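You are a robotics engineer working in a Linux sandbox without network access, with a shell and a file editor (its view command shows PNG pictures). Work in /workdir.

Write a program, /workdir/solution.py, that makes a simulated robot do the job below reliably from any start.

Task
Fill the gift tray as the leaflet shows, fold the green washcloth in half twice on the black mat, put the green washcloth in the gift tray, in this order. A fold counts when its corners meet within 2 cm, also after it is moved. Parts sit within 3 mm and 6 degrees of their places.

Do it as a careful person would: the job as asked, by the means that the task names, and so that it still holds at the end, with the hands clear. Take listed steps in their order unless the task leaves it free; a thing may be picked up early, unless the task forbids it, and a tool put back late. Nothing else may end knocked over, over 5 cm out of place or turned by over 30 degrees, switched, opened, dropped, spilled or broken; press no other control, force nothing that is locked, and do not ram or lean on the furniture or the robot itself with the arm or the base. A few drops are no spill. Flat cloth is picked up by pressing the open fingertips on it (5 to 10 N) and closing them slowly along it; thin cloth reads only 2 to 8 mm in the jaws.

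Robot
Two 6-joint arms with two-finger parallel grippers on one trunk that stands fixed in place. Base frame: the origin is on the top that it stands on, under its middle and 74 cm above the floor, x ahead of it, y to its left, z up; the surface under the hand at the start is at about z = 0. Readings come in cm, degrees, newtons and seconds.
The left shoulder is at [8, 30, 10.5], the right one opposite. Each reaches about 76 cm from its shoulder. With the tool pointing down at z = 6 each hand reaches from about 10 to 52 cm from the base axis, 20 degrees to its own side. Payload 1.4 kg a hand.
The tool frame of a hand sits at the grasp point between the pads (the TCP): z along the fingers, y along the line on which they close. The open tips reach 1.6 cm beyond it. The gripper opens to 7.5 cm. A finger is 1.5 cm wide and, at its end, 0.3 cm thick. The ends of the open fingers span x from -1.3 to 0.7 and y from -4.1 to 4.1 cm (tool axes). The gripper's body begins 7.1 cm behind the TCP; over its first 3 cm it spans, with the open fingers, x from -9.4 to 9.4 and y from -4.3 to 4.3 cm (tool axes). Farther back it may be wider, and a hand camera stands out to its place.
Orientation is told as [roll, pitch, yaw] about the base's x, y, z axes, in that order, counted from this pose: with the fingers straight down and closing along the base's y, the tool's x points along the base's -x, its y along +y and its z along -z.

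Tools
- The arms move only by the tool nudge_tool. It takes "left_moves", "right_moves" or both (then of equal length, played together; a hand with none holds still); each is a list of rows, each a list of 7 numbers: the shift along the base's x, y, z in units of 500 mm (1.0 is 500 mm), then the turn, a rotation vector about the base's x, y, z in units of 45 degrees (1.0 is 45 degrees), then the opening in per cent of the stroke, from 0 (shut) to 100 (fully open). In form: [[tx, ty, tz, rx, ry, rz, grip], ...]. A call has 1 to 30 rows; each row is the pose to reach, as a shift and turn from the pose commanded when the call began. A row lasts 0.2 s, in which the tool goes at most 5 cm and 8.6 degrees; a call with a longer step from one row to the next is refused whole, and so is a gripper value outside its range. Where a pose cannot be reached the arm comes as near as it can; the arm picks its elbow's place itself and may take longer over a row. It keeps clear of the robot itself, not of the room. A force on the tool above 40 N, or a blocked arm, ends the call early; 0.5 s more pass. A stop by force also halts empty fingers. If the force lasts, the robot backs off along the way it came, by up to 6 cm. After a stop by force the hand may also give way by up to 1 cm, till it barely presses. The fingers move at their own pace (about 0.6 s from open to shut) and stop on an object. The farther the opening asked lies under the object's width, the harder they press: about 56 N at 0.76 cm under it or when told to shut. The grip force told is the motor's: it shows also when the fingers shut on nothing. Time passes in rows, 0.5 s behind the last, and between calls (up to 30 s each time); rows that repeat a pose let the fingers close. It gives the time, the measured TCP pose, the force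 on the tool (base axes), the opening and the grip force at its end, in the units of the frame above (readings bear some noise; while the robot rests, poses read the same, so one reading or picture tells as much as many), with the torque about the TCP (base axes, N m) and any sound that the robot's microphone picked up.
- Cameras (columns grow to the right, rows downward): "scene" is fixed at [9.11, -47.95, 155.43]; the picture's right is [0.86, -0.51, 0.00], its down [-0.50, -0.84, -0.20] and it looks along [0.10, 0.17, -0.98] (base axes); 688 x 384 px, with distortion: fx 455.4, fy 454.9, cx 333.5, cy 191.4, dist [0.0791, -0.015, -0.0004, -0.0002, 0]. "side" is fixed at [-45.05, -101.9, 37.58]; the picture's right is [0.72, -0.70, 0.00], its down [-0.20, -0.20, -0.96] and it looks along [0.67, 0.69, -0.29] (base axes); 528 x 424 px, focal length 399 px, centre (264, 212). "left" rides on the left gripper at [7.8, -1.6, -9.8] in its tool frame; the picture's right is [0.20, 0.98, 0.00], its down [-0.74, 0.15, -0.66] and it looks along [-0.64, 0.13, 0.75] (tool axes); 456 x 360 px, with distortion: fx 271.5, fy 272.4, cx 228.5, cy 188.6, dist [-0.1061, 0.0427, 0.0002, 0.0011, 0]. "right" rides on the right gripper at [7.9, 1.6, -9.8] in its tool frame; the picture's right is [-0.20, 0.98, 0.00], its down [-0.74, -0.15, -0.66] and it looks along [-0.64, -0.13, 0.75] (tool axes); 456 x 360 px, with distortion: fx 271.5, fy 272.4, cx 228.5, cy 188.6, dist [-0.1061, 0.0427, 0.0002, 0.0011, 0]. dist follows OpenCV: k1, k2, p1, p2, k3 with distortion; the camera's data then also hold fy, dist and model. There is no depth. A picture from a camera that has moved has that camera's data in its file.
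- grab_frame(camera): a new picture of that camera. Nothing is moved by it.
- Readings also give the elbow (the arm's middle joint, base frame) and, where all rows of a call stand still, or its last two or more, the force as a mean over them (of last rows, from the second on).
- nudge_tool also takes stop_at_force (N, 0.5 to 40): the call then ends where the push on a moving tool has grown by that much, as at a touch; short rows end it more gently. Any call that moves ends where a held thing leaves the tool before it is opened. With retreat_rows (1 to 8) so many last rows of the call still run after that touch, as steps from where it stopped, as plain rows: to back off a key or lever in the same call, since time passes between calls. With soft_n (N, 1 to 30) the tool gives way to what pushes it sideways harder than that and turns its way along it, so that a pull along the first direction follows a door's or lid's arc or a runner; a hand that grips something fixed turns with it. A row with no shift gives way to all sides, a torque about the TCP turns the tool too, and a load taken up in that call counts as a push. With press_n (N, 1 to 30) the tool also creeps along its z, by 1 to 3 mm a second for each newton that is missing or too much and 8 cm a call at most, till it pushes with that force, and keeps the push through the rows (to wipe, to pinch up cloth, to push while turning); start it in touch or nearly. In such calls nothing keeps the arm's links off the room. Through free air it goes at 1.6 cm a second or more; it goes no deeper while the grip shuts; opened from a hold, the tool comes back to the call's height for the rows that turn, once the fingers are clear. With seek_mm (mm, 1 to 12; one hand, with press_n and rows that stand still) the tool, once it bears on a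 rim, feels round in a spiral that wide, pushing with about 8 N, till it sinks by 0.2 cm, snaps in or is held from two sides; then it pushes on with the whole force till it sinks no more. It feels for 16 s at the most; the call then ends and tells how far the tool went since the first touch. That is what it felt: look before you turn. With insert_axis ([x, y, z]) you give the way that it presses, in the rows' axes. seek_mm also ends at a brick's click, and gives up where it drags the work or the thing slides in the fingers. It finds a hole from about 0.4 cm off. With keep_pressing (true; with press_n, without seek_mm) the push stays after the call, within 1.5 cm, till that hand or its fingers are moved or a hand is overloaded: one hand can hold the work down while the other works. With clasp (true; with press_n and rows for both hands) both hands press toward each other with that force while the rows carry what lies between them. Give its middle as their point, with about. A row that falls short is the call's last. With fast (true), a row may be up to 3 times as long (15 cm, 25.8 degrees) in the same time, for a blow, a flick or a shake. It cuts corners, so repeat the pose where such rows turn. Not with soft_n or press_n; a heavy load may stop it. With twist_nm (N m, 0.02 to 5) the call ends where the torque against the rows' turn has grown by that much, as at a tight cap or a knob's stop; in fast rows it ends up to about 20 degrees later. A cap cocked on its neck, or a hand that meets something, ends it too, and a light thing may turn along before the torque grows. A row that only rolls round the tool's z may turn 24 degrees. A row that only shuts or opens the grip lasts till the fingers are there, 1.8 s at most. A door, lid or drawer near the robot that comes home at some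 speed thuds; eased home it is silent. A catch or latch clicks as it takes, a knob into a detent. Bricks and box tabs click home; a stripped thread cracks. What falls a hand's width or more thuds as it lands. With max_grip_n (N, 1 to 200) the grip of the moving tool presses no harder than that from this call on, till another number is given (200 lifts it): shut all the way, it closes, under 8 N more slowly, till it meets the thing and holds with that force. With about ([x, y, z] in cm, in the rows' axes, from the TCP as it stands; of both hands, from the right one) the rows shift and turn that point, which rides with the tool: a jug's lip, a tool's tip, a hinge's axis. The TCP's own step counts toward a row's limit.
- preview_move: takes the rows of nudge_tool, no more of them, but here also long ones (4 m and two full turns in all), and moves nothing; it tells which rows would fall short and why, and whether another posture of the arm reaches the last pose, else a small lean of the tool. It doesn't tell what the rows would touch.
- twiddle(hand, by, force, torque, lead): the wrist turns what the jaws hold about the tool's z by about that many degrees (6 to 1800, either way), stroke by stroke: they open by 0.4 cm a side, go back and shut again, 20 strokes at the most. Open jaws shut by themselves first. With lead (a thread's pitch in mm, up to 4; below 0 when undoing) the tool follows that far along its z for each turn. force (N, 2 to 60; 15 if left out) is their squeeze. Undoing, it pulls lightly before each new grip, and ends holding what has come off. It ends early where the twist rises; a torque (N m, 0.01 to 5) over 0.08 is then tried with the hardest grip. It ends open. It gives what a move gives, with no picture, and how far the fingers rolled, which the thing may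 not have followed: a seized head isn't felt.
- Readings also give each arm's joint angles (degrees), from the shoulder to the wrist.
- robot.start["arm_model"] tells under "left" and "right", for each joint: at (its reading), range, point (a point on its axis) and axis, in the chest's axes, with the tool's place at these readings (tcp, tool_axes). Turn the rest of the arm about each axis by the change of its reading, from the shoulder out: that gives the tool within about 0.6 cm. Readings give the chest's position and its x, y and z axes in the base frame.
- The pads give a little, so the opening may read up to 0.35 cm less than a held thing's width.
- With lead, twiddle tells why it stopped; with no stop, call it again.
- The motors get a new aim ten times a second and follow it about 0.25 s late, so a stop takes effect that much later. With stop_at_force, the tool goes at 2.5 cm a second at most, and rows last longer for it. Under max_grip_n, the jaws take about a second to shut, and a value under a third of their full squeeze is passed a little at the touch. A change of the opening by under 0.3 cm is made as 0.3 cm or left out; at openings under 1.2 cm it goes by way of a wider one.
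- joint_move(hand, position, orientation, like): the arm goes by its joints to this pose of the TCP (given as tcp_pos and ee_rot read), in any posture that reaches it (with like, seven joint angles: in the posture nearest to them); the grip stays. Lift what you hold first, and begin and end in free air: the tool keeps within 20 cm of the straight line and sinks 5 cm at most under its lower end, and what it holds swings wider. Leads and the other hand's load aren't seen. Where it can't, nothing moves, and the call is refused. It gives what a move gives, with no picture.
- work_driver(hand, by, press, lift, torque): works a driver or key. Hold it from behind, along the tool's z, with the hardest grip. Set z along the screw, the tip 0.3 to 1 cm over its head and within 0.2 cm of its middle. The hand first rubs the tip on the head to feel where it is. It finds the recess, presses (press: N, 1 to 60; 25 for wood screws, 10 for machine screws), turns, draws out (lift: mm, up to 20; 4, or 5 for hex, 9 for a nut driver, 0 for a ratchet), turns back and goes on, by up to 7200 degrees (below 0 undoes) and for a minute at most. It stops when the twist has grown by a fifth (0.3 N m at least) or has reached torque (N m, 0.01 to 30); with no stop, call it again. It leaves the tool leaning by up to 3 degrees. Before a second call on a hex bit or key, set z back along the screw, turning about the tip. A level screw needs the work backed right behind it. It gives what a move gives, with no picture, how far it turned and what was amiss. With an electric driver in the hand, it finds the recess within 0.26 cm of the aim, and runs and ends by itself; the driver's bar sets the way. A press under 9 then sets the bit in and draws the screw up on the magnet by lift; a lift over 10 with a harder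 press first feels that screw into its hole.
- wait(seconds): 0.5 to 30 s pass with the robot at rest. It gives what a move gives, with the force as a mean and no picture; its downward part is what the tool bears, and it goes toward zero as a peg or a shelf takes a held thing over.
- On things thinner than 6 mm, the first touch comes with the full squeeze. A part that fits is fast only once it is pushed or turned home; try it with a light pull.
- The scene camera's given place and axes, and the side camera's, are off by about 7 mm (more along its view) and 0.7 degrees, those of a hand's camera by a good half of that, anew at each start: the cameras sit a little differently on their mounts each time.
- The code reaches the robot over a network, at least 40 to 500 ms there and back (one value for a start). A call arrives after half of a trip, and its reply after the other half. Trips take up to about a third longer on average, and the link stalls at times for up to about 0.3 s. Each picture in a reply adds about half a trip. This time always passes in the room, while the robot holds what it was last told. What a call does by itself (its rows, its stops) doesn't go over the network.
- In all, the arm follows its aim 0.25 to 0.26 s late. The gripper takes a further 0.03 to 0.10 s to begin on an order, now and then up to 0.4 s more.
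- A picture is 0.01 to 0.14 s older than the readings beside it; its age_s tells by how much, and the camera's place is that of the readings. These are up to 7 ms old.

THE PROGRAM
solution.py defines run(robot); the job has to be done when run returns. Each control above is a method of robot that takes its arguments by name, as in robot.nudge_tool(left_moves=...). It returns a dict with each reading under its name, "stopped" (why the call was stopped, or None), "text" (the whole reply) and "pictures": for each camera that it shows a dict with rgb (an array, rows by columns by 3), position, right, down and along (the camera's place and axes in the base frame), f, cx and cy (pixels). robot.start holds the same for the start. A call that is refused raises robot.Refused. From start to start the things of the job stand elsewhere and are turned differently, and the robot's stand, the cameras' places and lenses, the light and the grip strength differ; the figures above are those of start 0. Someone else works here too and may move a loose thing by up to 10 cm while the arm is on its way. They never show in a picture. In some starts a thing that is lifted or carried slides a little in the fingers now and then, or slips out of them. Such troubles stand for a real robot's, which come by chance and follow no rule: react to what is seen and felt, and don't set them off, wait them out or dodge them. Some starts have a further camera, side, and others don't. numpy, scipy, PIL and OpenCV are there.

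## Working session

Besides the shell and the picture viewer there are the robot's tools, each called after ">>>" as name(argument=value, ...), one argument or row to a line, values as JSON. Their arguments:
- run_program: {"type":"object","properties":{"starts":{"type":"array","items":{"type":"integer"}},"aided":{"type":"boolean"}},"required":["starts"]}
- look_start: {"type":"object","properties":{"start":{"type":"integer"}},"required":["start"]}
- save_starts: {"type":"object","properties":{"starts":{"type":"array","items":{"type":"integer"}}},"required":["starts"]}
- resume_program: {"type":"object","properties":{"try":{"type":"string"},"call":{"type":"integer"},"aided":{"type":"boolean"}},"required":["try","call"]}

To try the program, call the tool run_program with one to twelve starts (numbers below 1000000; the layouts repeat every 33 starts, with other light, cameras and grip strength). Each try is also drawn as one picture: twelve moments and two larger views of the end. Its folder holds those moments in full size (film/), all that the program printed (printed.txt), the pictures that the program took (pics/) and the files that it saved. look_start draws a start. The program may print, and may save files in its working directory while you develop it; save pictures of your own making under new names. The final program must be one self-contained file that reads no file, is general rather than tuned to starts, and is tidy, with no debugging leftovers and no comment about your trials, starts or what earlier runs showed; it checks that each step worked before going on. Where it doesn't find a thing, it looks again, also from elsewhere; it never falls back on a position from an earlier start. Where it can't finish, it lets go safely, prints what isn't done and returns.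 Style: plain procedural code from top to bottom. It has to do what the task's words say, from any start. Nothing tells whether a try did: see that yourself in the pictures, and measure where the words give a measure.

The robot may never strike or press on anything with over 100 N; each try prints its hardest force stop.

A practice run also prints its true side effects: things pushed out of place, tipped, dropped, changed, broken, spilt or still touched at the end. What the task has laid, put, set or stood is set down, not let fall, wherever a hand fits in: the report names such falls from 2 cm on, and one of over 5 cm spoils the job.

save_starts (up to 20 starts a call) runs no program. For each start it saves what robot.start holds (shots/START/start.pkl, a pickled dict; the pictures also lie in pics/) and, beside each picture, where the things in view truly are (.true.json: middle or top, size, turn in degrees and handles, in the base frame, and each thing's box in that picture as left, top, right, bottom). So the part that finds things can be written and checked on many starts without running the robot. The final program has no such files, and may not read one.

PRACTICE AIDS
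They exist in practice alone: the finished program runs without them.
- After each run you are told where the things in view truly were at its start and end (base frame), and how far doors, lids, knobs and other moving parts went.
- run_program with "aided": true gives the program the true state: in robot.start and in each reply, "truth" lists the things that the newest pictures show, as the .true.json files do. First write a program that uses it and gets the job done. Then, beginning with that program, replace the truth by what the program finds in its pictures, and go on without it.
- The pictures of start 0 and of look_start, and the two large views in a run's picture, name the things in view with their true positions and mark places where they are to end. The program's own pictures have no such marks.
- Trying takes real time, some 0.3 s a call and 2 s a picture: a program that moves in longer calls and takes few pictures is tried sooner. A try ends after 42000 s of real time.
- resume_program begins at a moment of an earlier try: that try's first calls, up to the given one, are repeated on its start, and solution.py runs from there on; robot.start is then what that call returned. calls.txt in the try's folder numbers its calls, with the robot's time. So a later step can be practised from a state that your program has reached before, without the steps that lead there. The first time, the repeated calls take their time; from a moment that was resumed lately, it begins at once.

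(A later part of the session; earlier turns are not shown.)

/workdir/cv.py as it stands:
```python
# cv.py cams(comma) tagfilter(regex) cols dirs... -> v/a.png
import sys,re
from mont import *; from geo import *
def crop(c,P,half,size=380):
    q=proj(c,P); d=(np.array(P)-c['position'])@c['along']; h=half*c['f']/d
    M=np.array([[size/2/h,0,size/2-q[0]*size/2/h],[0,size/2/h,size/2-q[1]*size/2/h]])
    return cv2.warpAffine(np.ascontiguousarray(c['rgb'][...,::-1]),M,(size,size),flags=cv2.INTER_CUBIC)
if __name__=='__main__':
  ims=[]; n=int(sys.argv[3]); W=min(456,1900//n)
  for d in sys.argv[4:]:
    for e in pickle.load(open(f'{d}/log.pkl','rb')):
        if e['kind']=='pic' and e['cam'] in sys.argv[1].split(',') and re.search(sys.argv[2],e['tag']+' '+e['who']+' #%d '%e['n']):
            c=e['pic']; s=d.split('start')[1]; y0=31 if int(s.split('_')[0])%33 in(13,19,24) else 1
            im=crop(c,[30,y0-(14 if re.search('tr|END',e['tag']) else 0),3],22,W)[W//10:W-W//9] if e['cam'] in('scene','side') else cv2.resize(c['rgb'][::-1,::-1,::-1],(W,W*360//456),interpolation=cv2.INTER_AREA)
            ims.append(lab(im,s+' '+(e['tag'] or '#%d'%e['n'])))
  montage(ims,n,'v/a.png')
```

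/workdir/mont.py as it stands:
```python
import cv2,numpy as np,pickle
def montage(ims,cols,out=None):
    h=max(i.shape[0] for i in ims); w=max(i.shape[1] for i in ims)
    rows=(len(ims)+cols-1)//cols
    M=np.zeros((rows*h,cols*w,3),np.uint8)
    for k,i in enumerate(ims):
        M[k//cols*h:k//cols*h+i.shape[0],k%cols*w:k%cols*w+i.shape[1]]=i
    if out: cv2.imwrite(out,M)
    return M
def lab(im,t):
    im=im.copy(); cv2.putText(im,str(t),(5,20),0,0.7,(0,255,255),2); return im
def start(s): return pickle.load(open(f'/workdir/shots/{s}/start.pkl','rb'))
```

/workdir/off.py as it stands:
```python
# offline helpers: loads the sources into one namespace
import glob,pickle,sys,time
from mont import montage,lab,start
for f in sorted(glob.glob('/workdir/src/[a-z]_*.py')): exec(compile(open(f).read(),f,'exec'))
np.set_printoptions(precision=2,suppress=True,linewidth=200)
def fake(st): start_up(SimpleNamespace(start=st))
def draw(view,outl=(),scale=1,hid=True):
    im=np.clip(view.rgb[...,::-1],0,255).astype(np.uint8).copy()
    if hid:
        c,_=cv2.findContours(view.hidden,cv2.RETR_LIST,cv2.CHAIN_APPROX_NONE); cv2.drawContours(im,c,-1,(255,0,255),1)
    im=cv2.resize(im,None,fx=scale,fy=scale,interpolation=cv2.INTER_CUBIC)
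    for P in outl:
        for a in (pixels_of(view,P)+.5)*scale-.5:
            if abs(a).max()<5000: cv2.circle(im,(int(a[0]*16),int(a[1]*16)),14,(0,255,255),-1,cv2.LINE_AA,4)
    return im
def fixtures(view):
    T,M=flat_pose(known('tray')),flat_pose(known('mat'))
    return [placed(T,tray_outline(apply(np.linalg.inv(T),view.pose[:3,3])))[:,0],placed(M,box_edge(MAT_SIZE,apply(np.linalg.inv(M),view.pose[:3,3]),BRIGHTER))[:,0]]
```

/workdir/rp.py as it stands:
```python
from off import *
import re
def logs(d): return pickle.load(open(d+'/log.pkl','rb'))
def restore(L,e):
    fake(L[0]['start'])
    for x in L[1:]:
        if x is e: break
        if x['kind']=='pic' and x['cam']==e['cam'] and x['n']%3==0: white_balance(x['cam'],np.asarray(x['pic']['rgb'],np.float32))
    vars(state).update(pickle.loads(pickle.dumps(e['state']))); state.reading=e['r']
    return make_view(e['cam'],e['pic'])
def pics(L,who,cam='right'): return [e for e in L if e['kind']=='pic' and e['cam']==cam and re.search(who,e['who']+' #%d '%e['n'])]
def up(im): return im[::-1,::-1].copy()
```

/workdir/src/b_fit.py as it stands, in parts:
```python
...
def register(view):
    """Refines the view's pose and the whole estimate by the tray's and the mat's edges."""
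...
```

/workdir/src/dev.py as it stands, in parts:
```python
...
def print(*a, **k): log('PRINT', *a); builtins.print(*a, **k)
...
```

>>> run_program(
  starts=[2,13,19],
  aided=true,
)

```text
start 2: the program ran to its end; ended at 130 s after 79 calls; force stops 0; side effects: none; picture: runs/012_start2/film.png
truly, at the start (base frame, cm): votive glass middle [9.1, -58.2, 1.8], turned 98.0 degrees; pink votive candle middle [1.6, -66.6, 3.4], turned 9.0 degrees; votive glass middle [25.5, -62.6, 1.8], turned -44.0 degrees; cream votive candle middle [17.4, -52.9, 3.4], turned 138.0 degrees; votive glass middle [48.6, -56.4, 1.8], turned -52.0 degrees; purple votive candle middle [42.6, -66.8, 3.4], turned -61.0 degrees; votive glass middle [38.4, -51.4, 1.8], turned 173.0 degrees; blue votive candle middle [29.7, -54.4, 3.4], turned 44.0 degrees; green washcloth middle [29.9, 1.4, 0.6], its own corners [[14.9, 15.6, 0.6], [15.6, -12.5, 0.6], [44.0, -12.3, 0.6], [43.3, 15.8, 0.6]], 100% lying open; black mat top [29.8, 1.5, 0.3], turned -90.0 degrees; gift tray top [28.8, -28.4, 0.6], turned -90.0 degrees; probe thermometer middle [9.4, -80.0, 0.9], turned 0.0 degrees; jar lid middle [12.2, -88.8, 8.4], turned -150.0 degrees; candle jar middle [12.2, -88.8, 4.5], turned -150.0 degrees; copper tray middle [9.5, -89.5, 0.7], turned -88.0 degrees; plastic beaker middle [4.9, -90.0, 3.5], turned -58.0 degrees
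truly, at the end (base frame, cm): votive glass middle [9.1, -58.2, 1.8], turned 98.0 degrees; pink votive candle middle [1.6, -66.6, 3.4], turned 9.0 degrees; votive glass middle [25.5, -62.6, 1.8], turned -44.0 degrees; cream votive candle middle [17.4, -52.9, 3.4], turned 138.0 degrees; votive glass middle [48.6, -56.4, 1.8], turned -52.0 degrees; purple votive candle middle [42.6, -66.8, 3.4], turned -61.0 degrees; votive glass middle [38.4, -51.4, 1.8], turned 173.0 degrees; blue votive candle middle [29.7, -54.4, 3.4], turned 44.0 degrees; green washcloth middle [28.5, -27.4, 2.0], its own corners [[22.7, -34.5, 4.6], [24.1, -33.1, 0.9], [22.3, -34.7, 2.0], [22.4, -35.1, 2.9]], 27% lying open; black mat top [29.8, 1.5, 0.3], turned -90.0 degrees; gift tray top [28.8, -28.4, 0.6], turned -90.0 degrees; gift tray middle [28.8, -32.0, 1.4], turned -90.0 degrees; leaflet middle [56.7, -25.0, 13.3], turned -90.0 degrees; candle lid middle [72.8, -39.0, 8.2], turned 110.0 degrees

start 13: the program ran to its end; ended at 41 s after 25 calls; force stops 0; side effects: none; picture: runs/012_start13/film.png
truly, at the start (base frame, cm): votive glass middle [11.4, -13.8, 1.8], turned 115.0 degrees; pink votive candle middle [21.2, -30.0, 3.4], turned 126.0 degrees; votive glass middle [27.4, -20.6, 1.8], turned 86.0 degrees; cream votive candle middle [40.4, -20.9, 3.4], turned -73.0 degrees; votive glass middle [54.9, -22.4, 1.8], turned 16.0 degrees; purple votive candle middle [33.2, -41.9, 3.4], turned 178.0 degrees; votive glass middle [31.2, -30.9, 1.8], turned 52.0 degrees; blue votive candle middle [22.0, -37.7, 3.4], turned 178.0 degrees; green washcloth middle [29.9, 31.4, 0.6], its own corners [[14.9, 45.6, 0.6], [15.6, 17.5, 0.6], [44.0, 17.7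, 0.6], [43.3, 45.8, 0.6]], 100% lying open; black mat top [29.8, 31.5, 0.3], turned -90.0 degrees; gift tray top [28.8, 1.6, 0.6], turned -90.0 degrees; leaflet middle [56.3, 6.6, 13.3], turned -91.0 degrees; gift tray middle [28.8, -2.0, 1.4], turned -90.0 degrees; waxed wick middle [72.0, -30.7, 6.5], turned 90.0 degrees; waxed wick middle [72.0, -25.9, 6.5], turned 90.0 degrees; waxed wick middle [72.0, -35.5, 6.5], turned 90.0 degrees
truly, at the end (base frame, cm): votive glass middle [11.4, -13.8, 1.8], turned 115.0 degrees; pink votive candle middle [21.2, -30.0, 3.4], turned 126.0 degrees; votive glass middle [27.4, -20.6, 1.8], turned 86.0 degrees; cream votive candle middle [40.4, -20.9, 3.4], turned -73.0 degrees; votive glass middle [54.9, -22.4, 1.8], turned 16.0 degrees; purple votive candle middle [33.2, -41.9, 3.4], turned 178.0 degrees; votive glass middle [31.2, -30.9, 1.8], turned 52.0 degrees; blue votive candle middle [22.0, -37.7, 3.4], turned 178.0 degrees; green washcloth middle [29.9, 31.4, 0.6], its own corners [[14.9, 45.6, 0.6], [15.6, 17.5, 0.6], [44.0, 17.7, 0.6], [43.3, 45.8, 0.6]], 100% lying open; black mat top [29.8, 31.5, 0.3], turned -90.0 degrees; gift tray top [28.8, 1.6, 0.6], turned -90.0 degrees; gift tray middle [28.8, -2.0, 1.4], turned -90.0 degrees; jar lid middle [12.2, -58.8, 8.4], turned -150.0 degrees; probe thermometer middle [9.4, -50.0, 0.9], turned 0.0 degrees; candle jar middle [12.2, -58.8, 4.5], turned -150.0 degrees; leaflet middle [56.3, 6.6, 13.3], turned -91.0 degrees
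not done: a corner of the washcloth is not to be seen

start 19: the program ran to its end; ended at 174 s after 88 calls; force stops 0; side effects: none; picture: runs/012_start19/film.png
truly, at the start (base frame, cm): votive glass middle [35.7, -24.2, 1.8], turned 9.0 degrees; pink votive candle middle [19.0, -39.6, 3.4], turned 53.0 degrees; votive glass middle [44.7, -40.7, 1.8], turned -91.0 degrees; cream votive candle middle [49.3, -26.6, 3.4], turned 111.0 degrees; votive glass middle [24.9, -22.3, 1.8], turned 18.0 degrees; purple votive candle middle [16.7, -24.6, 3.4], turned 151.0 degrees; votive glass middle [11.7, -13.1, 1.8], turned 172.0 degrees; blue votive candle middle [-4.0, -13.9, 3.4], turned -118.0 degrees; green washcloth middle [29.9, 31.4, 0.6], its own corners [[14.9, 45.6, 0.6], [15.6, 17.5, 0.6], [44.0, 17.7, 0.6], [43.3, 45.8, 0.6]], 100% lying open; black mat top [29.8, 31.5, 0.3], turned -90.0 degrees; gift tray top [28.8, 1.6, 0.6], turned -90.0 degrees; gift tray middle [28.8, -2.0, 1.4], turned -90.0 degrees; leaflet middle [56.7, 5.0, 13.3], turned -90.0 degrees; waxed wick middle [72.0, -30.7, 6.5], turned 90.0 degrees; waxed wick middle [72.0, -25.9, 6.5], turned 90.0 degrees; waxed wick middle [72.0, -35.5, 6.5], turned 90.0 degrees
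truly, at the end (base frame, cm): votive glass middle [35.7, -24.2, 1.8], turned 9.0 degrees; pink votive candle middle [19.0, -39.6, 3.4], turned 53.0 degrees; votive glass middle [44.7, -40.7, 1.8], turned -91.0 degrees; cream votive candle middle [49.3, -26.6, 3.4], turned 111.0 degrees; votive glass middle [24.9, -22.3, 1.8], turned 18.0 degrees; purple votive candle middle [16.7, -24.6, 3.4], turned 151.0 degrees; votive glass middle [11.7, -13.1, 1.8], turned 172.0 degrees; blue votive candle middle [-4.0, -13.9, 3.4], turned -118.0 degrees; green washcloth middle [27.4, 9.7, 2.6], its own corners [[23.8, -0.2, 2.5], [17.9, 19.9, 0.7], [23.3, 0.9, 0.9], [23.4, -0.7, 1.4]], 36% lying open; black mat top [29.8, 31.5, 0.3], turned -90.0 degrees; gift tray top [28.8, 1.5, 0.6], turned -90.0 degrees; gift tray middle [28.8, -2.1, 1.4], turned -90.0 degrees; jar lid middle [12.2, -58.8, 8.4], turned -150.0 degrees; probe thermometer middle [9.4, -50.0, 0.9], turned 0.0 degrees; candle jar middle [12.2, -58.8, 4.5], turned -150.0 degrees; leaflet middle [56.7, 5.0, 13.3], turned -90.0 degrees
```

```bash
cd /workdir; for s in 2 19 13; do echo == $s; grep -v '^#' runs/012_start$s/out.txt | sed 's/array//g;s/  */ /g' | cut -c1-300; done; python3 cv.py left,right 'find_corner' 6 runs/012_start13
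```

```text
== 2
SEEN 1 [ 14.72 15.18 15.41 -13.03 43.88 -12.59 42.98 15.84] [28.22 28.48 28.45 28.27] TRUE [[14.9, 15.6, 0.6], [15.6, -12.5, 0.6], [44.0, -12.3, 0.6], [43.3, 15.8, 0.6]] f1 28.4 28.4 all 40.3
hover left lean 18 18 inward [-1. -0.02] True -0.30 reg 0.83 151
hover right lean 18 18 inward [-1. -0.02] True -0.10 reg 0.96 104
touch [-0.8 -0.09 0.12] [-0.76 -0.06 0.57]
pinched (([-2.14, -0.24, 0.06]), 0.34) (([-2.31, 0.05, 0.58]), 0.34)
landed (([ 0.18, -0.12, 0.08]), 0.34) (([0.16, 0.13, 0.03]), 0.34)
SEEN 2 [ 14.98 15.41 15.36 -13.05 29.34 -12.88 28.74 15. ] [28.47 13.99 27.89 13.77] TRUE [[15.3, 15.6, 0.6], [16.1, -12.5, 0.6], [15.4, -13.0, 1.7], [15.1, 14.8, 1.9]] f1 0.8 0.9 all 28.6
hover left lean 3 3 inward [ 0. -1.] True 0.10 reg 1.00 70
touch [-0.02 -1.4 0.37]
pinched (([-0.03, -3.51, 0.36]), 0.84)
landed (([0.04, 0.22, 0.1 ]), 0.7)
SEEN 4 [ 14.38 0.07 15.06 -13.22 29.04 -12.97 28.78 0.4 ] [13.31 13.98 13.37 14.41] TRUE [[15.7, -12.7, 3.1], [16.1, -12.6, 0.6], [15.2, -13.0, 1.1], [15.1, -13.3, 1.6]] f1 0.8 1.0 all 1.2
hover right lean 6 6 inward [-0.03 1. ] True -0.20 reg 0.98 118
touch [-0.09 1.53 0.85]
pinched (([-0.05, 3.81, 0.73]), 1.18)
laid [-0.17 1.04 -0.26] 1.09
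SEEN 4 [ 20.71 -21.91 22.55 -35.1 35.46 -33.39 34.44 -20.53] [13.32 13.03 12.9 13.8 ] TRUE [[22.7, -34.5, 4.6], [24.1, -33.1, 0.9], [22.3, -34.7, 2.0], [22.4, -35.1, 2.9]] f1 0.7 2.4 all 2.6
== 19
SEEN 1 [14.41 45.77 15.36 17.4 43.89 17.89 43.02 46.08] [28.4 28.54 28.21 28.61] TRUE [[14.9, 45.6, 0.6], [15.6, 17.5, 0.6], [44.0, 17.7, 0.6], [43.3, 45.8, 0.6]] f1 28.4 28.4 all 40.3
hover left lean 18 18 inward [-1. -0.02] True -0.10 reg 1.00 45
hover right lean 42 18 inward [-0.95 0.32] True -0.40 reg 0.87 72
touch [-0.83 0.14 0.62] [-1.05 0.35 0.85]
pinched (([-2.42, 0.28, 0.65]), 0.54) (([-2.11, 1.42, 0.77]), 0.31)
landed (([0.18, 0.05, 0.02]), 0.49) (([0.03, 0.08, 0.22]), 0.31)
SEEN 2 [13.97 45.01 14.82 16.96 29.12 17.37 27.91 45.62] [28.07 14.3 28.27 13.95] TRUE [[15.2, 45.6, 0.6], [16.8, 17.4, 0.6], [14.9, 17.1, 1.7], [14.4, 44.6, 1.9]] f1 1.3 1.9 all 28.5
hover left lean 3 3 inward [ 0.04 -1. ] True -0.49 reg 1.00 69
touch [ 0. -1.23 0.55]
pinched (([ 0.16, -2.99, 0.64]), 0.87)
landed (([-0.06, 0.14, -0.03]), 0.71)
SEEN 4 [13.86 30.32 14.39 16.62 28.63 17.31 28.52 30.65] [13.71 14.26 13.34 14.67] TRUE [[15.5, 17.3, 3.2], [16.8, 17.4, 0.6], [14.8, 17.0, 0.8], [14.5, 16.5, 1.3]] f1 1.3 2.0 all 2.5
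hover left lean 6 6 inward [-0.03 1. ] True 0.23 reg 0.80 94
touch [-0.09 1.46 0.74]
pinched (([-0.02, 0.56, 1.05]), 0.75)
laid [-0.15 4.47 0.11] 0.61
SEEN 4 [17.96 20.38 23.58 0.11 36.08 2.81 34.24 16.37] [21.03 12.79 13.68 16.77] TRUE [[23.8, -0.2, 2.5], [17.9, 19.9, 0.7], [23.3, 0.9, 0.9], [23.4, -0.7, 1.4]] f1 0.6 19.8 all 21.3
== 13
PRINT not done: a corner of the washcloth is not to be seen
```

View /workdir/v/a.png

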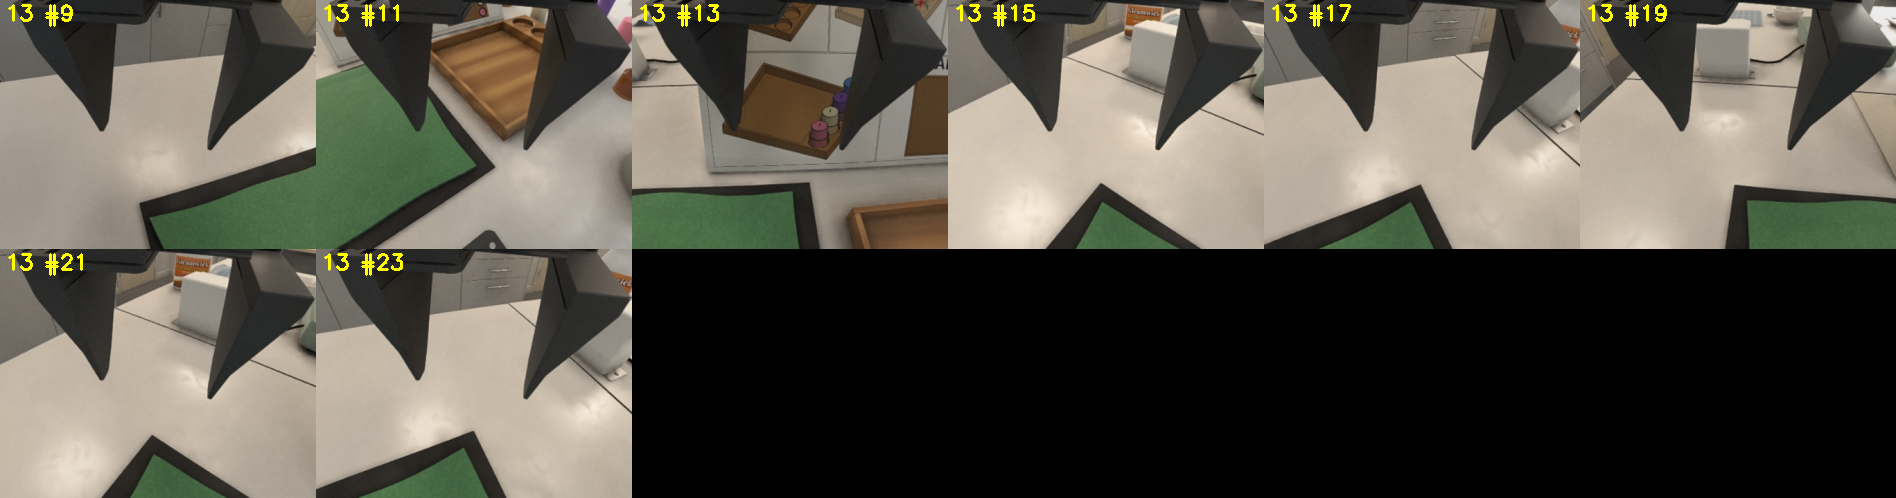

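```bash
cd /workdir && for s in 2 19; do echo == $s; grep -A14 -m1 'hover .* lean 6' runs/012_start$s/out.txt | grep '^#' | sed "s/'insert_axis': \[0, 0, -1\]//" | cut -c1-330; done; python3 - <<'E'
from rp import *
for s in (2,19):
  for e in pics(logs(f'runs/012_start{s}'),'hover|fold_over','right')+pics(logs(f'runs/012_start{s}'),'hover|fold_over','left'):
    print(s,e['n'],e['cam'],e['who'][:20],[t['own_corners'] for t in e['truth'] if t['name']=='green washcloth'])
L=logs('runs/012_start13')
for e in pics(L,'find_corner','left'):
    v=restore(L,e); register(v); print(e['n'],v.fit.count,round(v.fit.share,2),end='; ')
E
python3 cv.py left,right 'hover|fold_over' 5 runs/012_start2 runs/012_start19
```

```text
== 2
#63 t=104.2 1r 4s  | r [18.56, -11.69, 3.62] [14.2, -3.5, -0.2] F[1.1, -0.4, 3.9] g5.8  
#64 t=105.8 5r 21s {'press_n': 7, , 'max_grip_n': 200} | r [18.56, -11.68, 2.82] [14.2, -3.5, -0.2] F[-0.5, -1.7, 9.1] g5.8  
#65 t=109.0 12r 49s {'press_n': 7, } | r [18.67, -9.75, 2.62] [29.8, -3.0, -1.0] F[-0.8, -7.1, 11.2] g1.18  
#66 t=113.8 21r 80s  | r [25.75, -30.28, 3.22] [9.3, -4.5, -1.7] F[4.3, 4.8, 7.7] g1.09  
#67 t=114.8 2r 20s {'press_n': 4, } | r [25.75, -30.27, 3.19] [9.5, -4.5, -1.8] F[0.9, 2.9, 7.2] g1.09  
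#68 t=117.3 9r 37s  | r [25.7, -32.66, 2.97] [8.6, -4.9, -1.5] F[-1.2, 2.8, 4.9] g5.38  
#69 t=118.7 4r 17s  | r [25.51, -33.37, 9.2] [6.5, -4.4, -1.2] F[-3.2, 0.5, -4.8] g5.35  
#70 t=120.5 6r 6s  | r [22.09, -22.06, 12.23] [2.1, 1.2, 26.5] F[0.3, -1.1, -2.4] g7.45  
#71 pic right look_from<look_down_on<find_corner
#72 t=123.4 9r 9s  | r [22.55, -34.83, 12.32] [1.3, 1.1, -19.2] F[0.6, 0.5, 0.4] g7.45  
#73 pic right look_from<look_down_on<find_corner
== 19
#65 t=129.9 1r 6s  | l [17.86, 17.5, 3.46] [11.9, -6.8, 1.4] F[0.4, 0.6, 2.1] g5.8  
#66 t=131.8 5r 21s {'press_n': 7, , 'max_grip_n': 200} | l [17.88, 17.55, 2.47] [12.0, -6.8, 1.4] F[1.4, -0.2, 4.5] g5.8  
#67 t=135.7 12r 69s {'press_n': 7, } | l [17.93, 16.45, 2.68] [19.6, -6.6, 1.5] F[-1.1, -8.0, 11.9] g0.75  
#68 t=140.3 19r 76s  | l [25.59, 2.36, 3.54] [13.9, -7.3, -0.7] F[-1.6, 6.1, 3.2] g0.61  
#69 t=141.5 2r 22s {'press_n': 4, } | l [25.63, 2.36, 3.46] [14.0, -7.3, -0.7] F[0.7, 1.4, 5.9] g0.61  
#70 t=144.1 9r 44s  | l [25.54, -0.12, 3.14] [13.1, -6.7, -1.0] F[-2.2, 6.9, 2.2] g5.24  
#71 t=145.6 4r 20s  | l [25.8, -0.93, 8.92] [10.2, -7.9, -0.2] F[-4.5, 8.4, -4.0] g5.25  
#72 t=148.4 10r 7s  | l [21.83, 7.78, 12.43] [-0.6, -1.0, -51.7] F[0.9, -2.6, 0.9] g7.45  
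#73 pic left look_from<look_down_on<find_corner
#74 t=151.5 8r 6s  | l [21.04, 15.99, 12.18] [-0.8, -0.6, -11.8] F[-0.2, -2.8, 0.5] g7.45  
#75 pic left look_from<look_down_on<find_corner
2 19 right hover<take_cloth<fir [[[14.9, 15.6, 0.6], [15.6, -12.5, 0.6], [44.0, -12.3, 0.6], [43.3, 15.8, 0.6]]]
2 25 right fold_over<first_fold [[[15.3, 15.6, 0.6], [16.1, -12.6, 0.6], [23.6, -12.8, 4.0], [22.5, 14.8, 4.0]]]
2 62 right hover<take_cloth<put [[[15.7, -12.7, 3.1], [16.1, -12.6, 0.6], [15.2, -13.0, 1.1], [15.1, -13.3, 1.6]]]
2 18 left hover<take_cloth<fir [[[14.9, 15.6, 0.6], [15.6, -12.5, 0.6], [44.0, -12.3, 0.6], [43.3, 15.8, 0.6]]]
2 24 left fold_over<first_fold [[[15.3, 15.6, 0.6], [16.1, -12.6, 0.6], [23.6, -12.8, 4.0], [22.5, 14.8, 4.0]]]
2 43 left hover<take_cloth<sec [[[15.3, 15.6, 0.6], [16.1, -12.5, 0.6], [15.4, -13.0, 1.7], [15.1, 14.8, 1.9]]]
2 48 left fold_over<second_fol [[[16.1, -2.5, 7.4], [16.1, -12.6, 0.6], [15.3, -12.9, 1.6], [15.4, -6.8, 8.4]]]
19 20 right hover<take_cloth<fir [[[14.9, 45.6, 0.6], [15.6, 17.5, 0.6], [44.0, 17.7, 0.6], [43.3, 45.8, 0.6]]]
19 29 right fold_over<first_fold [[[15.2, 45.6, 0.6], [16.8, 17.4, 0.6], [23.5, 18.0, 2.2], [22.9, 44.3, 3.7]]]
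19 19 left hover<take_cloth<fir [[[14.9, 45.6, 0.6], [15.6, 17.5, 0.6], [44.0, 17.7, 0.6], [43.3, 45.8, 0.6]]]
19 28 left fold_over<first_fold [[[15.2, 45.6, 0.6], [16.8, 17.4, 0.6], [23.5, 18.0, 2.2], [22.9, 44.3, 3.7]]]
19 44 left hover<take_cloth<sec [[[15.2, 45.6, 0.6], [16.8, 17.4, 0.6], [14.9, 17.1, 1.7], [14.4, 44.6, 1.9]]]
19 49 left fold_over<second_fol [[[16.3, 27.0, 7.7], [16.8, 17.4, 0.6], [14.9, 17.3, 1.7], [14.6, 23.5, 9.1]]]
19 64 left hover<take_cloth<put [[[15.5, 17.3, 3.2], [16.8, 17.4, 0.6], [14.8, 17.0, 0.8], [14.5, 16.5, 1.3]]]
9 47 1.0; 11 128 0.95; 13 66 1.0; 15 30 1.0; 17 34 1.0; 19 38 1.0; 21 29 1.0; 23 36 1.0; 
```

View /workdir/v/a.png

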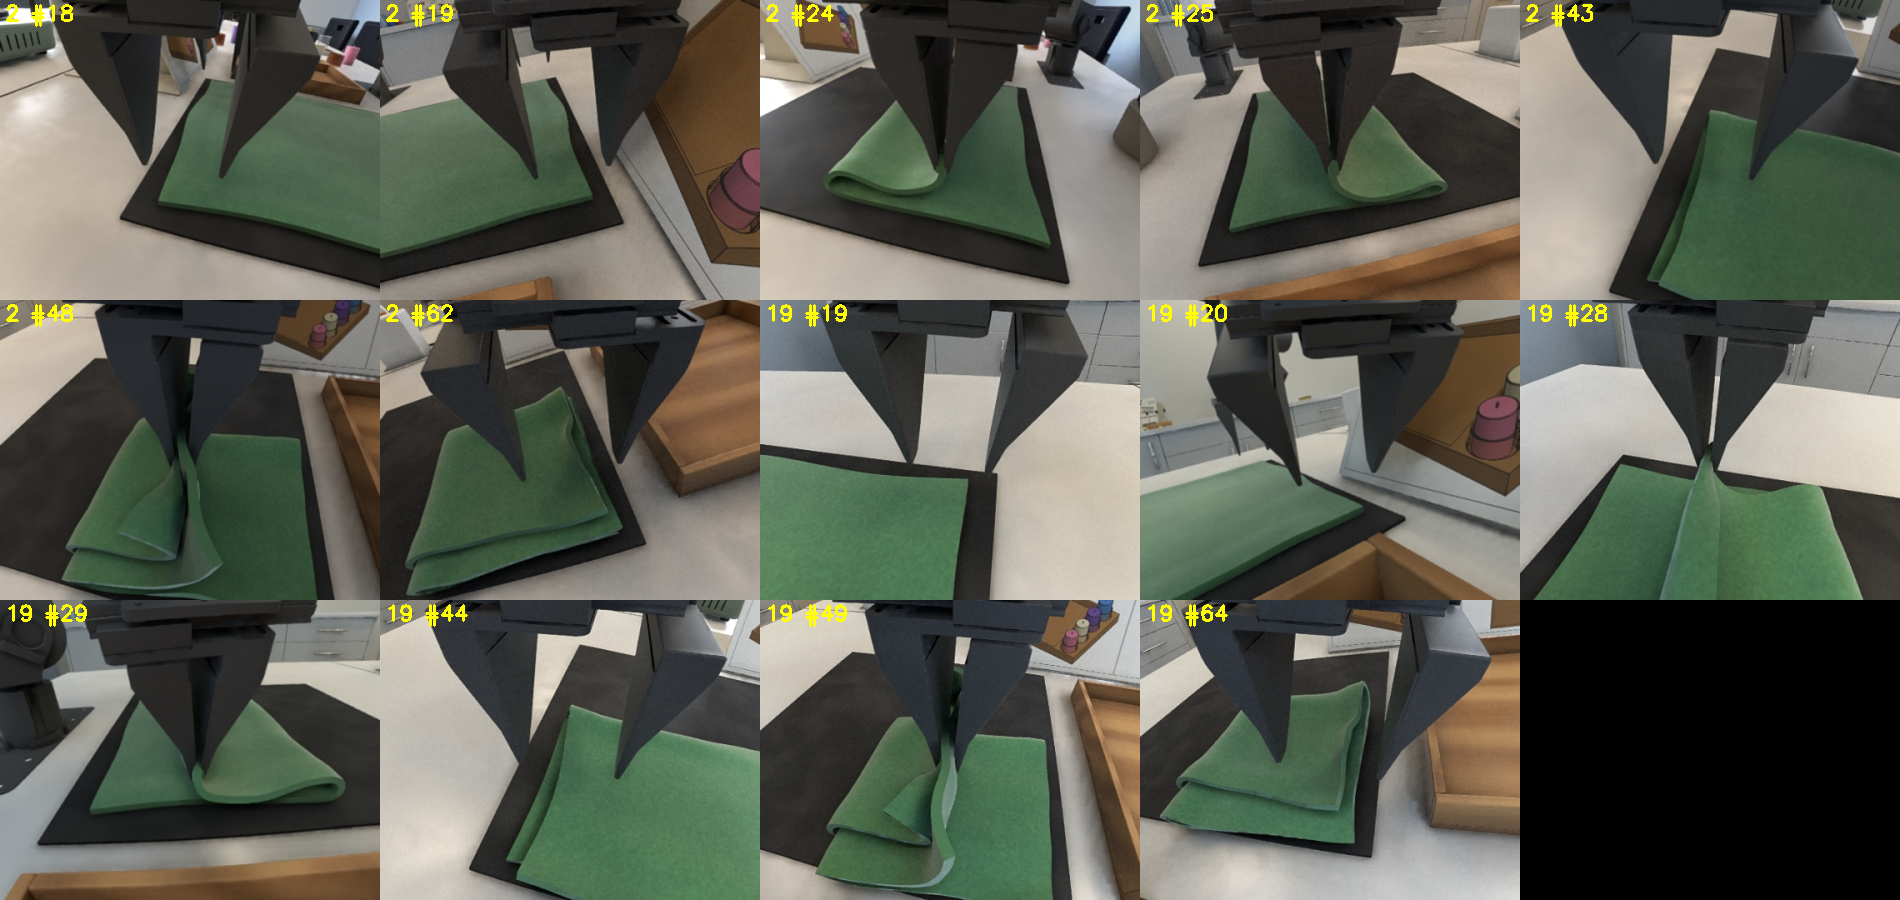

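```bash
cd /workdir && python3 cv.py left,right '#7[135789] ' 4 runs/012_start2
```

```text
(no output)
```

View /workdir/v/a.png

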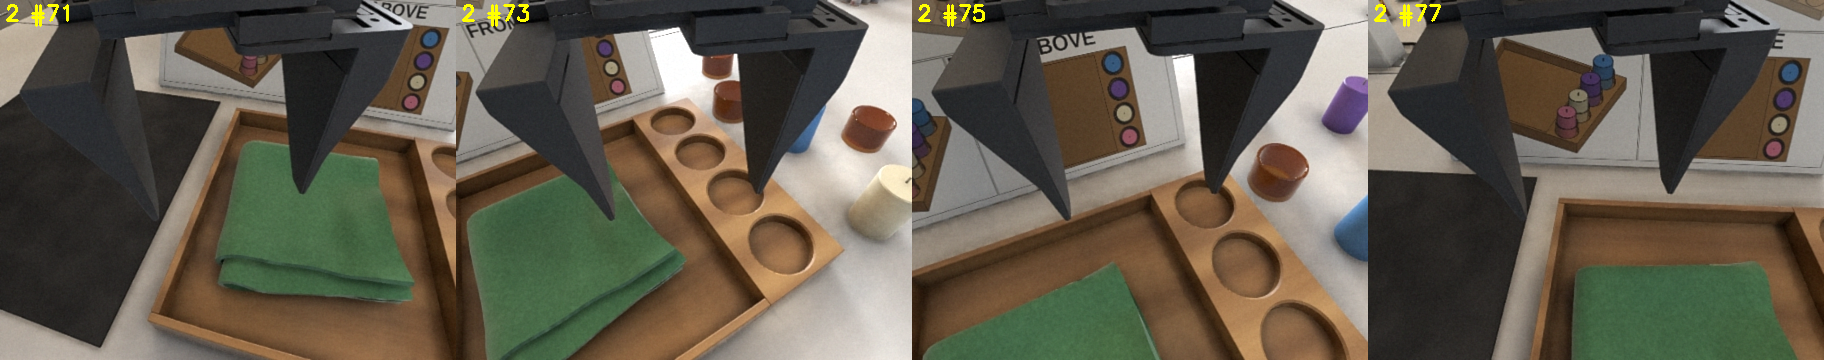

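```bash
cd /workdir && sed -n '/F2/,$p' src/x3.py | cut -c1-260 | head -24; echo ......; sed -n '/F2/,$p' src/x4.py | cut -c1-260 | head -22; for r in 008 009; do for d in runs/${r}_*; do echo ${d#runs/} $(grep -h 'CLOTH \(F2\|END\)' $d/out.txt | sed 's/ top.*//;s/CLOTH//;s/[][,]//g'); done; done
```

```text
    travel({'left': tool_pose([30, 36, 13], 0, 5)}); travel({'right': tool_pose([24, -9, 13], 45, 5)}, OPEN); c = cloth('F2', ['right', 'scene']); h = 'right'
    kind, d = [('c', 5), ('c', 4), ('c', 5.8), (4, 4.5), ('c', 5), (7, 4.5), ('c', 4.5), (2.5, 4.5)][v]
    corner = np.r_[c[:, :2].min(0) * .5 + c[:, :2].mean(0) * .5, 1.2]; bay = apply(flat_pose(known('tray')), BAY_CENTRE)
    if kind == 'c': E, u, yaw, L, goal = corner, unit(X + Y), -45, 19.5 - d, bay + [-7, -7, 0]
    else: E, u, yaw, L, goal = corner + X * kind, Y, 0, 13.7 - d, bay + [-7 + kind, -7, 0]
    pinch({h: (E, u, d, yaw, 3)}, 'tr', m=1.5); p = tips(h); q = goal + u * (d - .5) + UP * 1.2
    A = np.radians(np.arange(15, 91, 15)); bow = lambda a: np.array([np.cos(a), np.sin(a)]) * (0.5 + 0.5 / (np.cos(a) + np.sin(a)))
    up = [p + u * L * (1 - bow(a)[0]) + UP * L * bow(a)[1] for a in A]; top = 5.5
    down = [q + u * (L * (1 - bow(a)[0]) + 1.5) + UP * L * bow(a)[1] for a in A[::-1]]
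    path = up + [up[-1] + UP * top] + list(np.linspace(up[-1], down[0], 9)[1:] + UP * top)
    go({h: list(eased(h, [tip_pose(x, yaw, 3) for x in path]))}, step=2.5); cloth('tr mid', ['right', 'side', 'scene'])
    go({h: list(eased(h, [tip_pose(x, yaw, 3) for x in [down[0] + UP * 2.5] + down + [q]]))}, step=2.5); cloth('tr land', ['right'])
    let_go([h], 4)
    travel({'right': tool_pose([28, -29, 14], 10, 5)}, OPEN); cloth('END', ['right', 'scene'])
VARIANTS = [0, 1, 2, 4, 5, 6, 7, 8]
......
    travel({'left': tool_pose([30, 36, 13], 0, 5)}); travel({'right': tool_pose([24, -9, 13], 45, 5)}, OPEN); c = cloth('F2', ['right', 'scene']); h = 'right'
    kind, d, dz, tmax, force = [('c', 5, .9, 20, 7), ('c', 5, 1.2, 25, 7), ('c', 5, 1.5, 30, 7), ('c', 4.2, 1.2, 35, 7), ('c', 5.8, 1.2, 25, 7), ('c', 5, 1.2, 15, 12), ('crease', 5, 1.0, 20, 7), ('closed', 5.5, 1.0, 20, 7),
        (4, 4.5, 1.2, 25, 7), ('c', 5, 1.8, 40, 7), ('crease', 6, 0, 0, 7), ('c', 5, .9, 25, 15)][v]
    corner = np.r_[c[:, :2].min(0) * .7 + c[:, :2].mean(0) * .3, 1.2]; bay = apply(flat_pose(known('tray')), BAY_CENTRE); lean = 5
    if kind == 'c': E, u, yaw, L, goal = corner, unit(X + Y), -45, 19.5 - d, bay + [-7.5, -8, 0]
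    elif kind == 'crease': E, u, yaw, L, goal = corner + X * 6 + Y * 13.8, -Y, 0, 13.7 - d, bay + [-1, 7.5, 0]
    elif kind == 'closed': E, u, yaw, L, goal = corner + X * 13.6 + Y * 13.6, -unit(X + Y), -45, 19.5 - d, bay + [7.5, 7.5, 0]
    else: E, u, yaw, L, goal = corner + X * kind, Y, 0, 13.7 - d, bay + [-7 + kind, -8, 0]
    if kind == 'closed': yaw = 135
    pinch({h: (E, u, d, yaw, lean)}, 'tr', force, 1.5, dz, tmax); p = tips(h); q = goal + u * (d - 1) + UP * 1.2
    A = np.radians(np.arange(15, 91, 15)); bow = lambda a: np.array([np.cos(a), np.sin(a)]) * (0.5 + 0.5 / (np.cos(a) + np.sin(a)))
    up = [p + u * L * (1 - bow(a)[0]) + UP * L * bow(a)[1] for a in A]; top = 5.5
    down = [q + u * (L * (1 - bow(a)[0]) * .85) + UP * L * bow(a)[1] for a in A[::-1]]
    path = up + [up[-1] + UP * top] + list(np.linspace(up[-1], down[0], 9)[1:] + UP * top); yaws = [yaw] * len(path)
    if kind == 'closed': yaws = np.linspace(135, 115, len(path)); yaw = 115
    go({h: list(eased(h, [tip_pose(x, y, lean) for x, y in zip(path, yaws)]))}, step=2.5); cloth('tr mid', ['right', 'side'])
    go({h: list(eased(h, [tip_pose(x, yaw, lean) for x in [down[0] + UP * 2.5] + down + [q]]))}, step=2.5); cloth('tr land', ['right'])
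    let_go([h], 4)
    travel({'right': tool_pose([28, -29, 14], 10, 5)}, OPEN); cloth('END', ['right', 'scene'])
VARIANTS = [0, 1, 2, 4, 5, 6, 7, 8, 9, 10, 11, 12]
008_start0 F2 16.5 -11.4 2.8 15.9 -12.6 0.6 16.8 -12.5 1.3 17.4 -12.7 1.8 END 22.7 -32.6 2.9 23.4 -13.5 0.7 24.0 -33.3 1.1 24.0 -33.8 1.8
008_start1 F2 16.9 -11.1 3.1 16.0 -12.5 0.6 17.7 -12.6 1.2 18.1 -12.6 2.0 END 22.9 -34.1 1.9 21.5 -16.3 0.3 39.9 -15.1 2.0 24.4 -35.0 1.1
008_start2 F2 16.0 -10.0 3.7 16.0 -12.6 0.6 14.6 -12.4 1.2 16.1 -12.6 1.8 END 24.4 -30.6 2.7 23.2 -15.5 1.1 23.9 -32.4 0.9 24.8 -32.9 1.6
008_start4 F2 15.1 15.6 0.6 15.7 -12.6 0.6 18.3 -12.1 1.3 18.1 15.3 1.4 END 17.9 -10.8 0.6 20.9 -20.4 0.9 24.0 -30.1 1.0 20.1 -11.8 1.4
008_start5 F2 17.2 -12.4 2.9 16.3 -12.6 0.6 17.3 -12.5 1.2 18.6 -13.7 2.0 END 22.4 -32.7 2.9 23.9 -13.2 0.7 23.6 -32.9 1.1 24.3 -34.5 1.8
008_start6 F2 16.9 -12.1 3.0 15.7 -12.5 0.6 16.6 -12.0 1.2 17.2 -13.1 1.9 END 22.3 -32.0 1.3 18.2 -23.0 0.9 25.6 -31.7 0.9 23.7 -33.6 0.9
008_start7 F2 17.6 -9.7 3.3 16.2 -12.5 0.6 17.6 -12.1 1.2 19.1 -12.2 2.3 END 22.2 -31.4 1.2 24.6 -13.3 0.7 24.1 -33.5 2.3 24.6 -33.9 3.1
008_start8 F2 18.9 -11.5 2.7 16.1 -12.6 0.6 13.8 -12.4 1.2 18.6 -13.4 1.6 END 24.7 -32.6 3.4 16.3 -16.9 2.9 20.6 -33.9 1.1 24.5 -34.2 1.5
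009_start0 F2 16.0 -12.0 2.9 16.0 -12.6 0.6 15.4 -12.9 1.2 15.9 -13.0 1.7 END 22.2 -33.9 5.1 22.4 -35.0 1.7 21.5 -35.7 2.0 22.2 -35.6 3.3
009_start1 F2 16.6 -11.7 3.1 16.2 -12.6 0.6 15.6 -12.4 1.2 15.7 -12.6 1.7 END 22.9 -35.0 3.4 20.0 -36.3 0.9 20.0 -36.9 1.3 22.6 -36.5 2.1
009_start10 F2 17.5 -12.3 2.8 16.6 -12.5 0.6 16.7 -13.1 1.3 16.7 -12.5 1.8 END 23.0 -34.8 3.5 23.4 -34.5 0.9 22.4 -35.9 1.5 22.6 -35.0 2.0
009_start11 F2 17.4 -13.1 3.2 16.8 -13.6 0.6 17.1 -13.8 1.1 17.1 -14.1 1.8 END 21.8 -34.7 2.1 22.7 -30.3 0.9 21.9 -32.5 0.9 22.9 -36.1 0.9
009_start12 F2 16.8 -11.7 2.9 16.3 -12.6 0.6 16.1 -12.3 1.2 16.3 -13.3 1.8 END 22.5 -34.3 4.3 20.5 -35.1 0.9 20.6 -35.9 2.0 22.4 -36.3 2.8
009_start2 F2 14.7 -9.0 1.3 15.9 -12.4 0.6 18.9 -10.6 1.2 17.8 -11.8 1.6 END 20.8 -32.2 2.8 20.4 -36.4 0.9 23.2 -35.2 1.5 23.9 -35.2 2.2
009_start4 F2 15.6 -11.3 2.7 15.9 -12.5 0.6 14.8 -12.2 0.9 14.9 -12.5 1.5 END 23.8 -31.9 3.3 21.9 -33.4 0.9 21.2 -33.8 1.6 23.0 -33.7 2.2
009_start5 F2 15.7 -11.6 3.0 15.9 -12.5 0.6 15.3 -12.4 1.1 15.8 -13.1 1.6 END 22.2 -34.2 3.4 24.0 -34.7 0.9 21.9 -35.2 0.9 22.9 -35.5 2.1
009_start6 F2 16.0 -10.9 2.8 16.1 -12.5 0.6 15.4 -12.2 1.3 15.7 -12.6 1.8 END 22.0 -34.0 4.0 22.7 -35.1 1.6 21.5 -35.7 2.0 22.5 -35.8 3.3
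009_start7 F2 16.4 -12.0 3.1 15.9 -12.6 0.6 15.8 -12.9 1.2 15.7 -13.1 1.7 END 21.8 -33.4 3.2 22.9 -32.2 0.9 22.4 -33.4 1.3 23.1 -35.3 1.3
009_start8 F2 16.7 -11.7 2.8 16.4 -12.5 0.6 16.2 -12.4 1.2 16.2 -13.2 1.7 END 21.4 -31.2 1.2 24.9 -28.4 0.8 25.4 -31.0 0.9 22.7 -33.0 0.9
009_start9 F2 16.1 -11.2 2.9 16.0 -12.6 0.6 15.5 -12.6 1.3 15.9 -12.7 1.9 END 21.9 -34.1 3.4 21.2 -36.6 0.9 20.9 -36.9 1.4 22.1 -35.9 2.2
```

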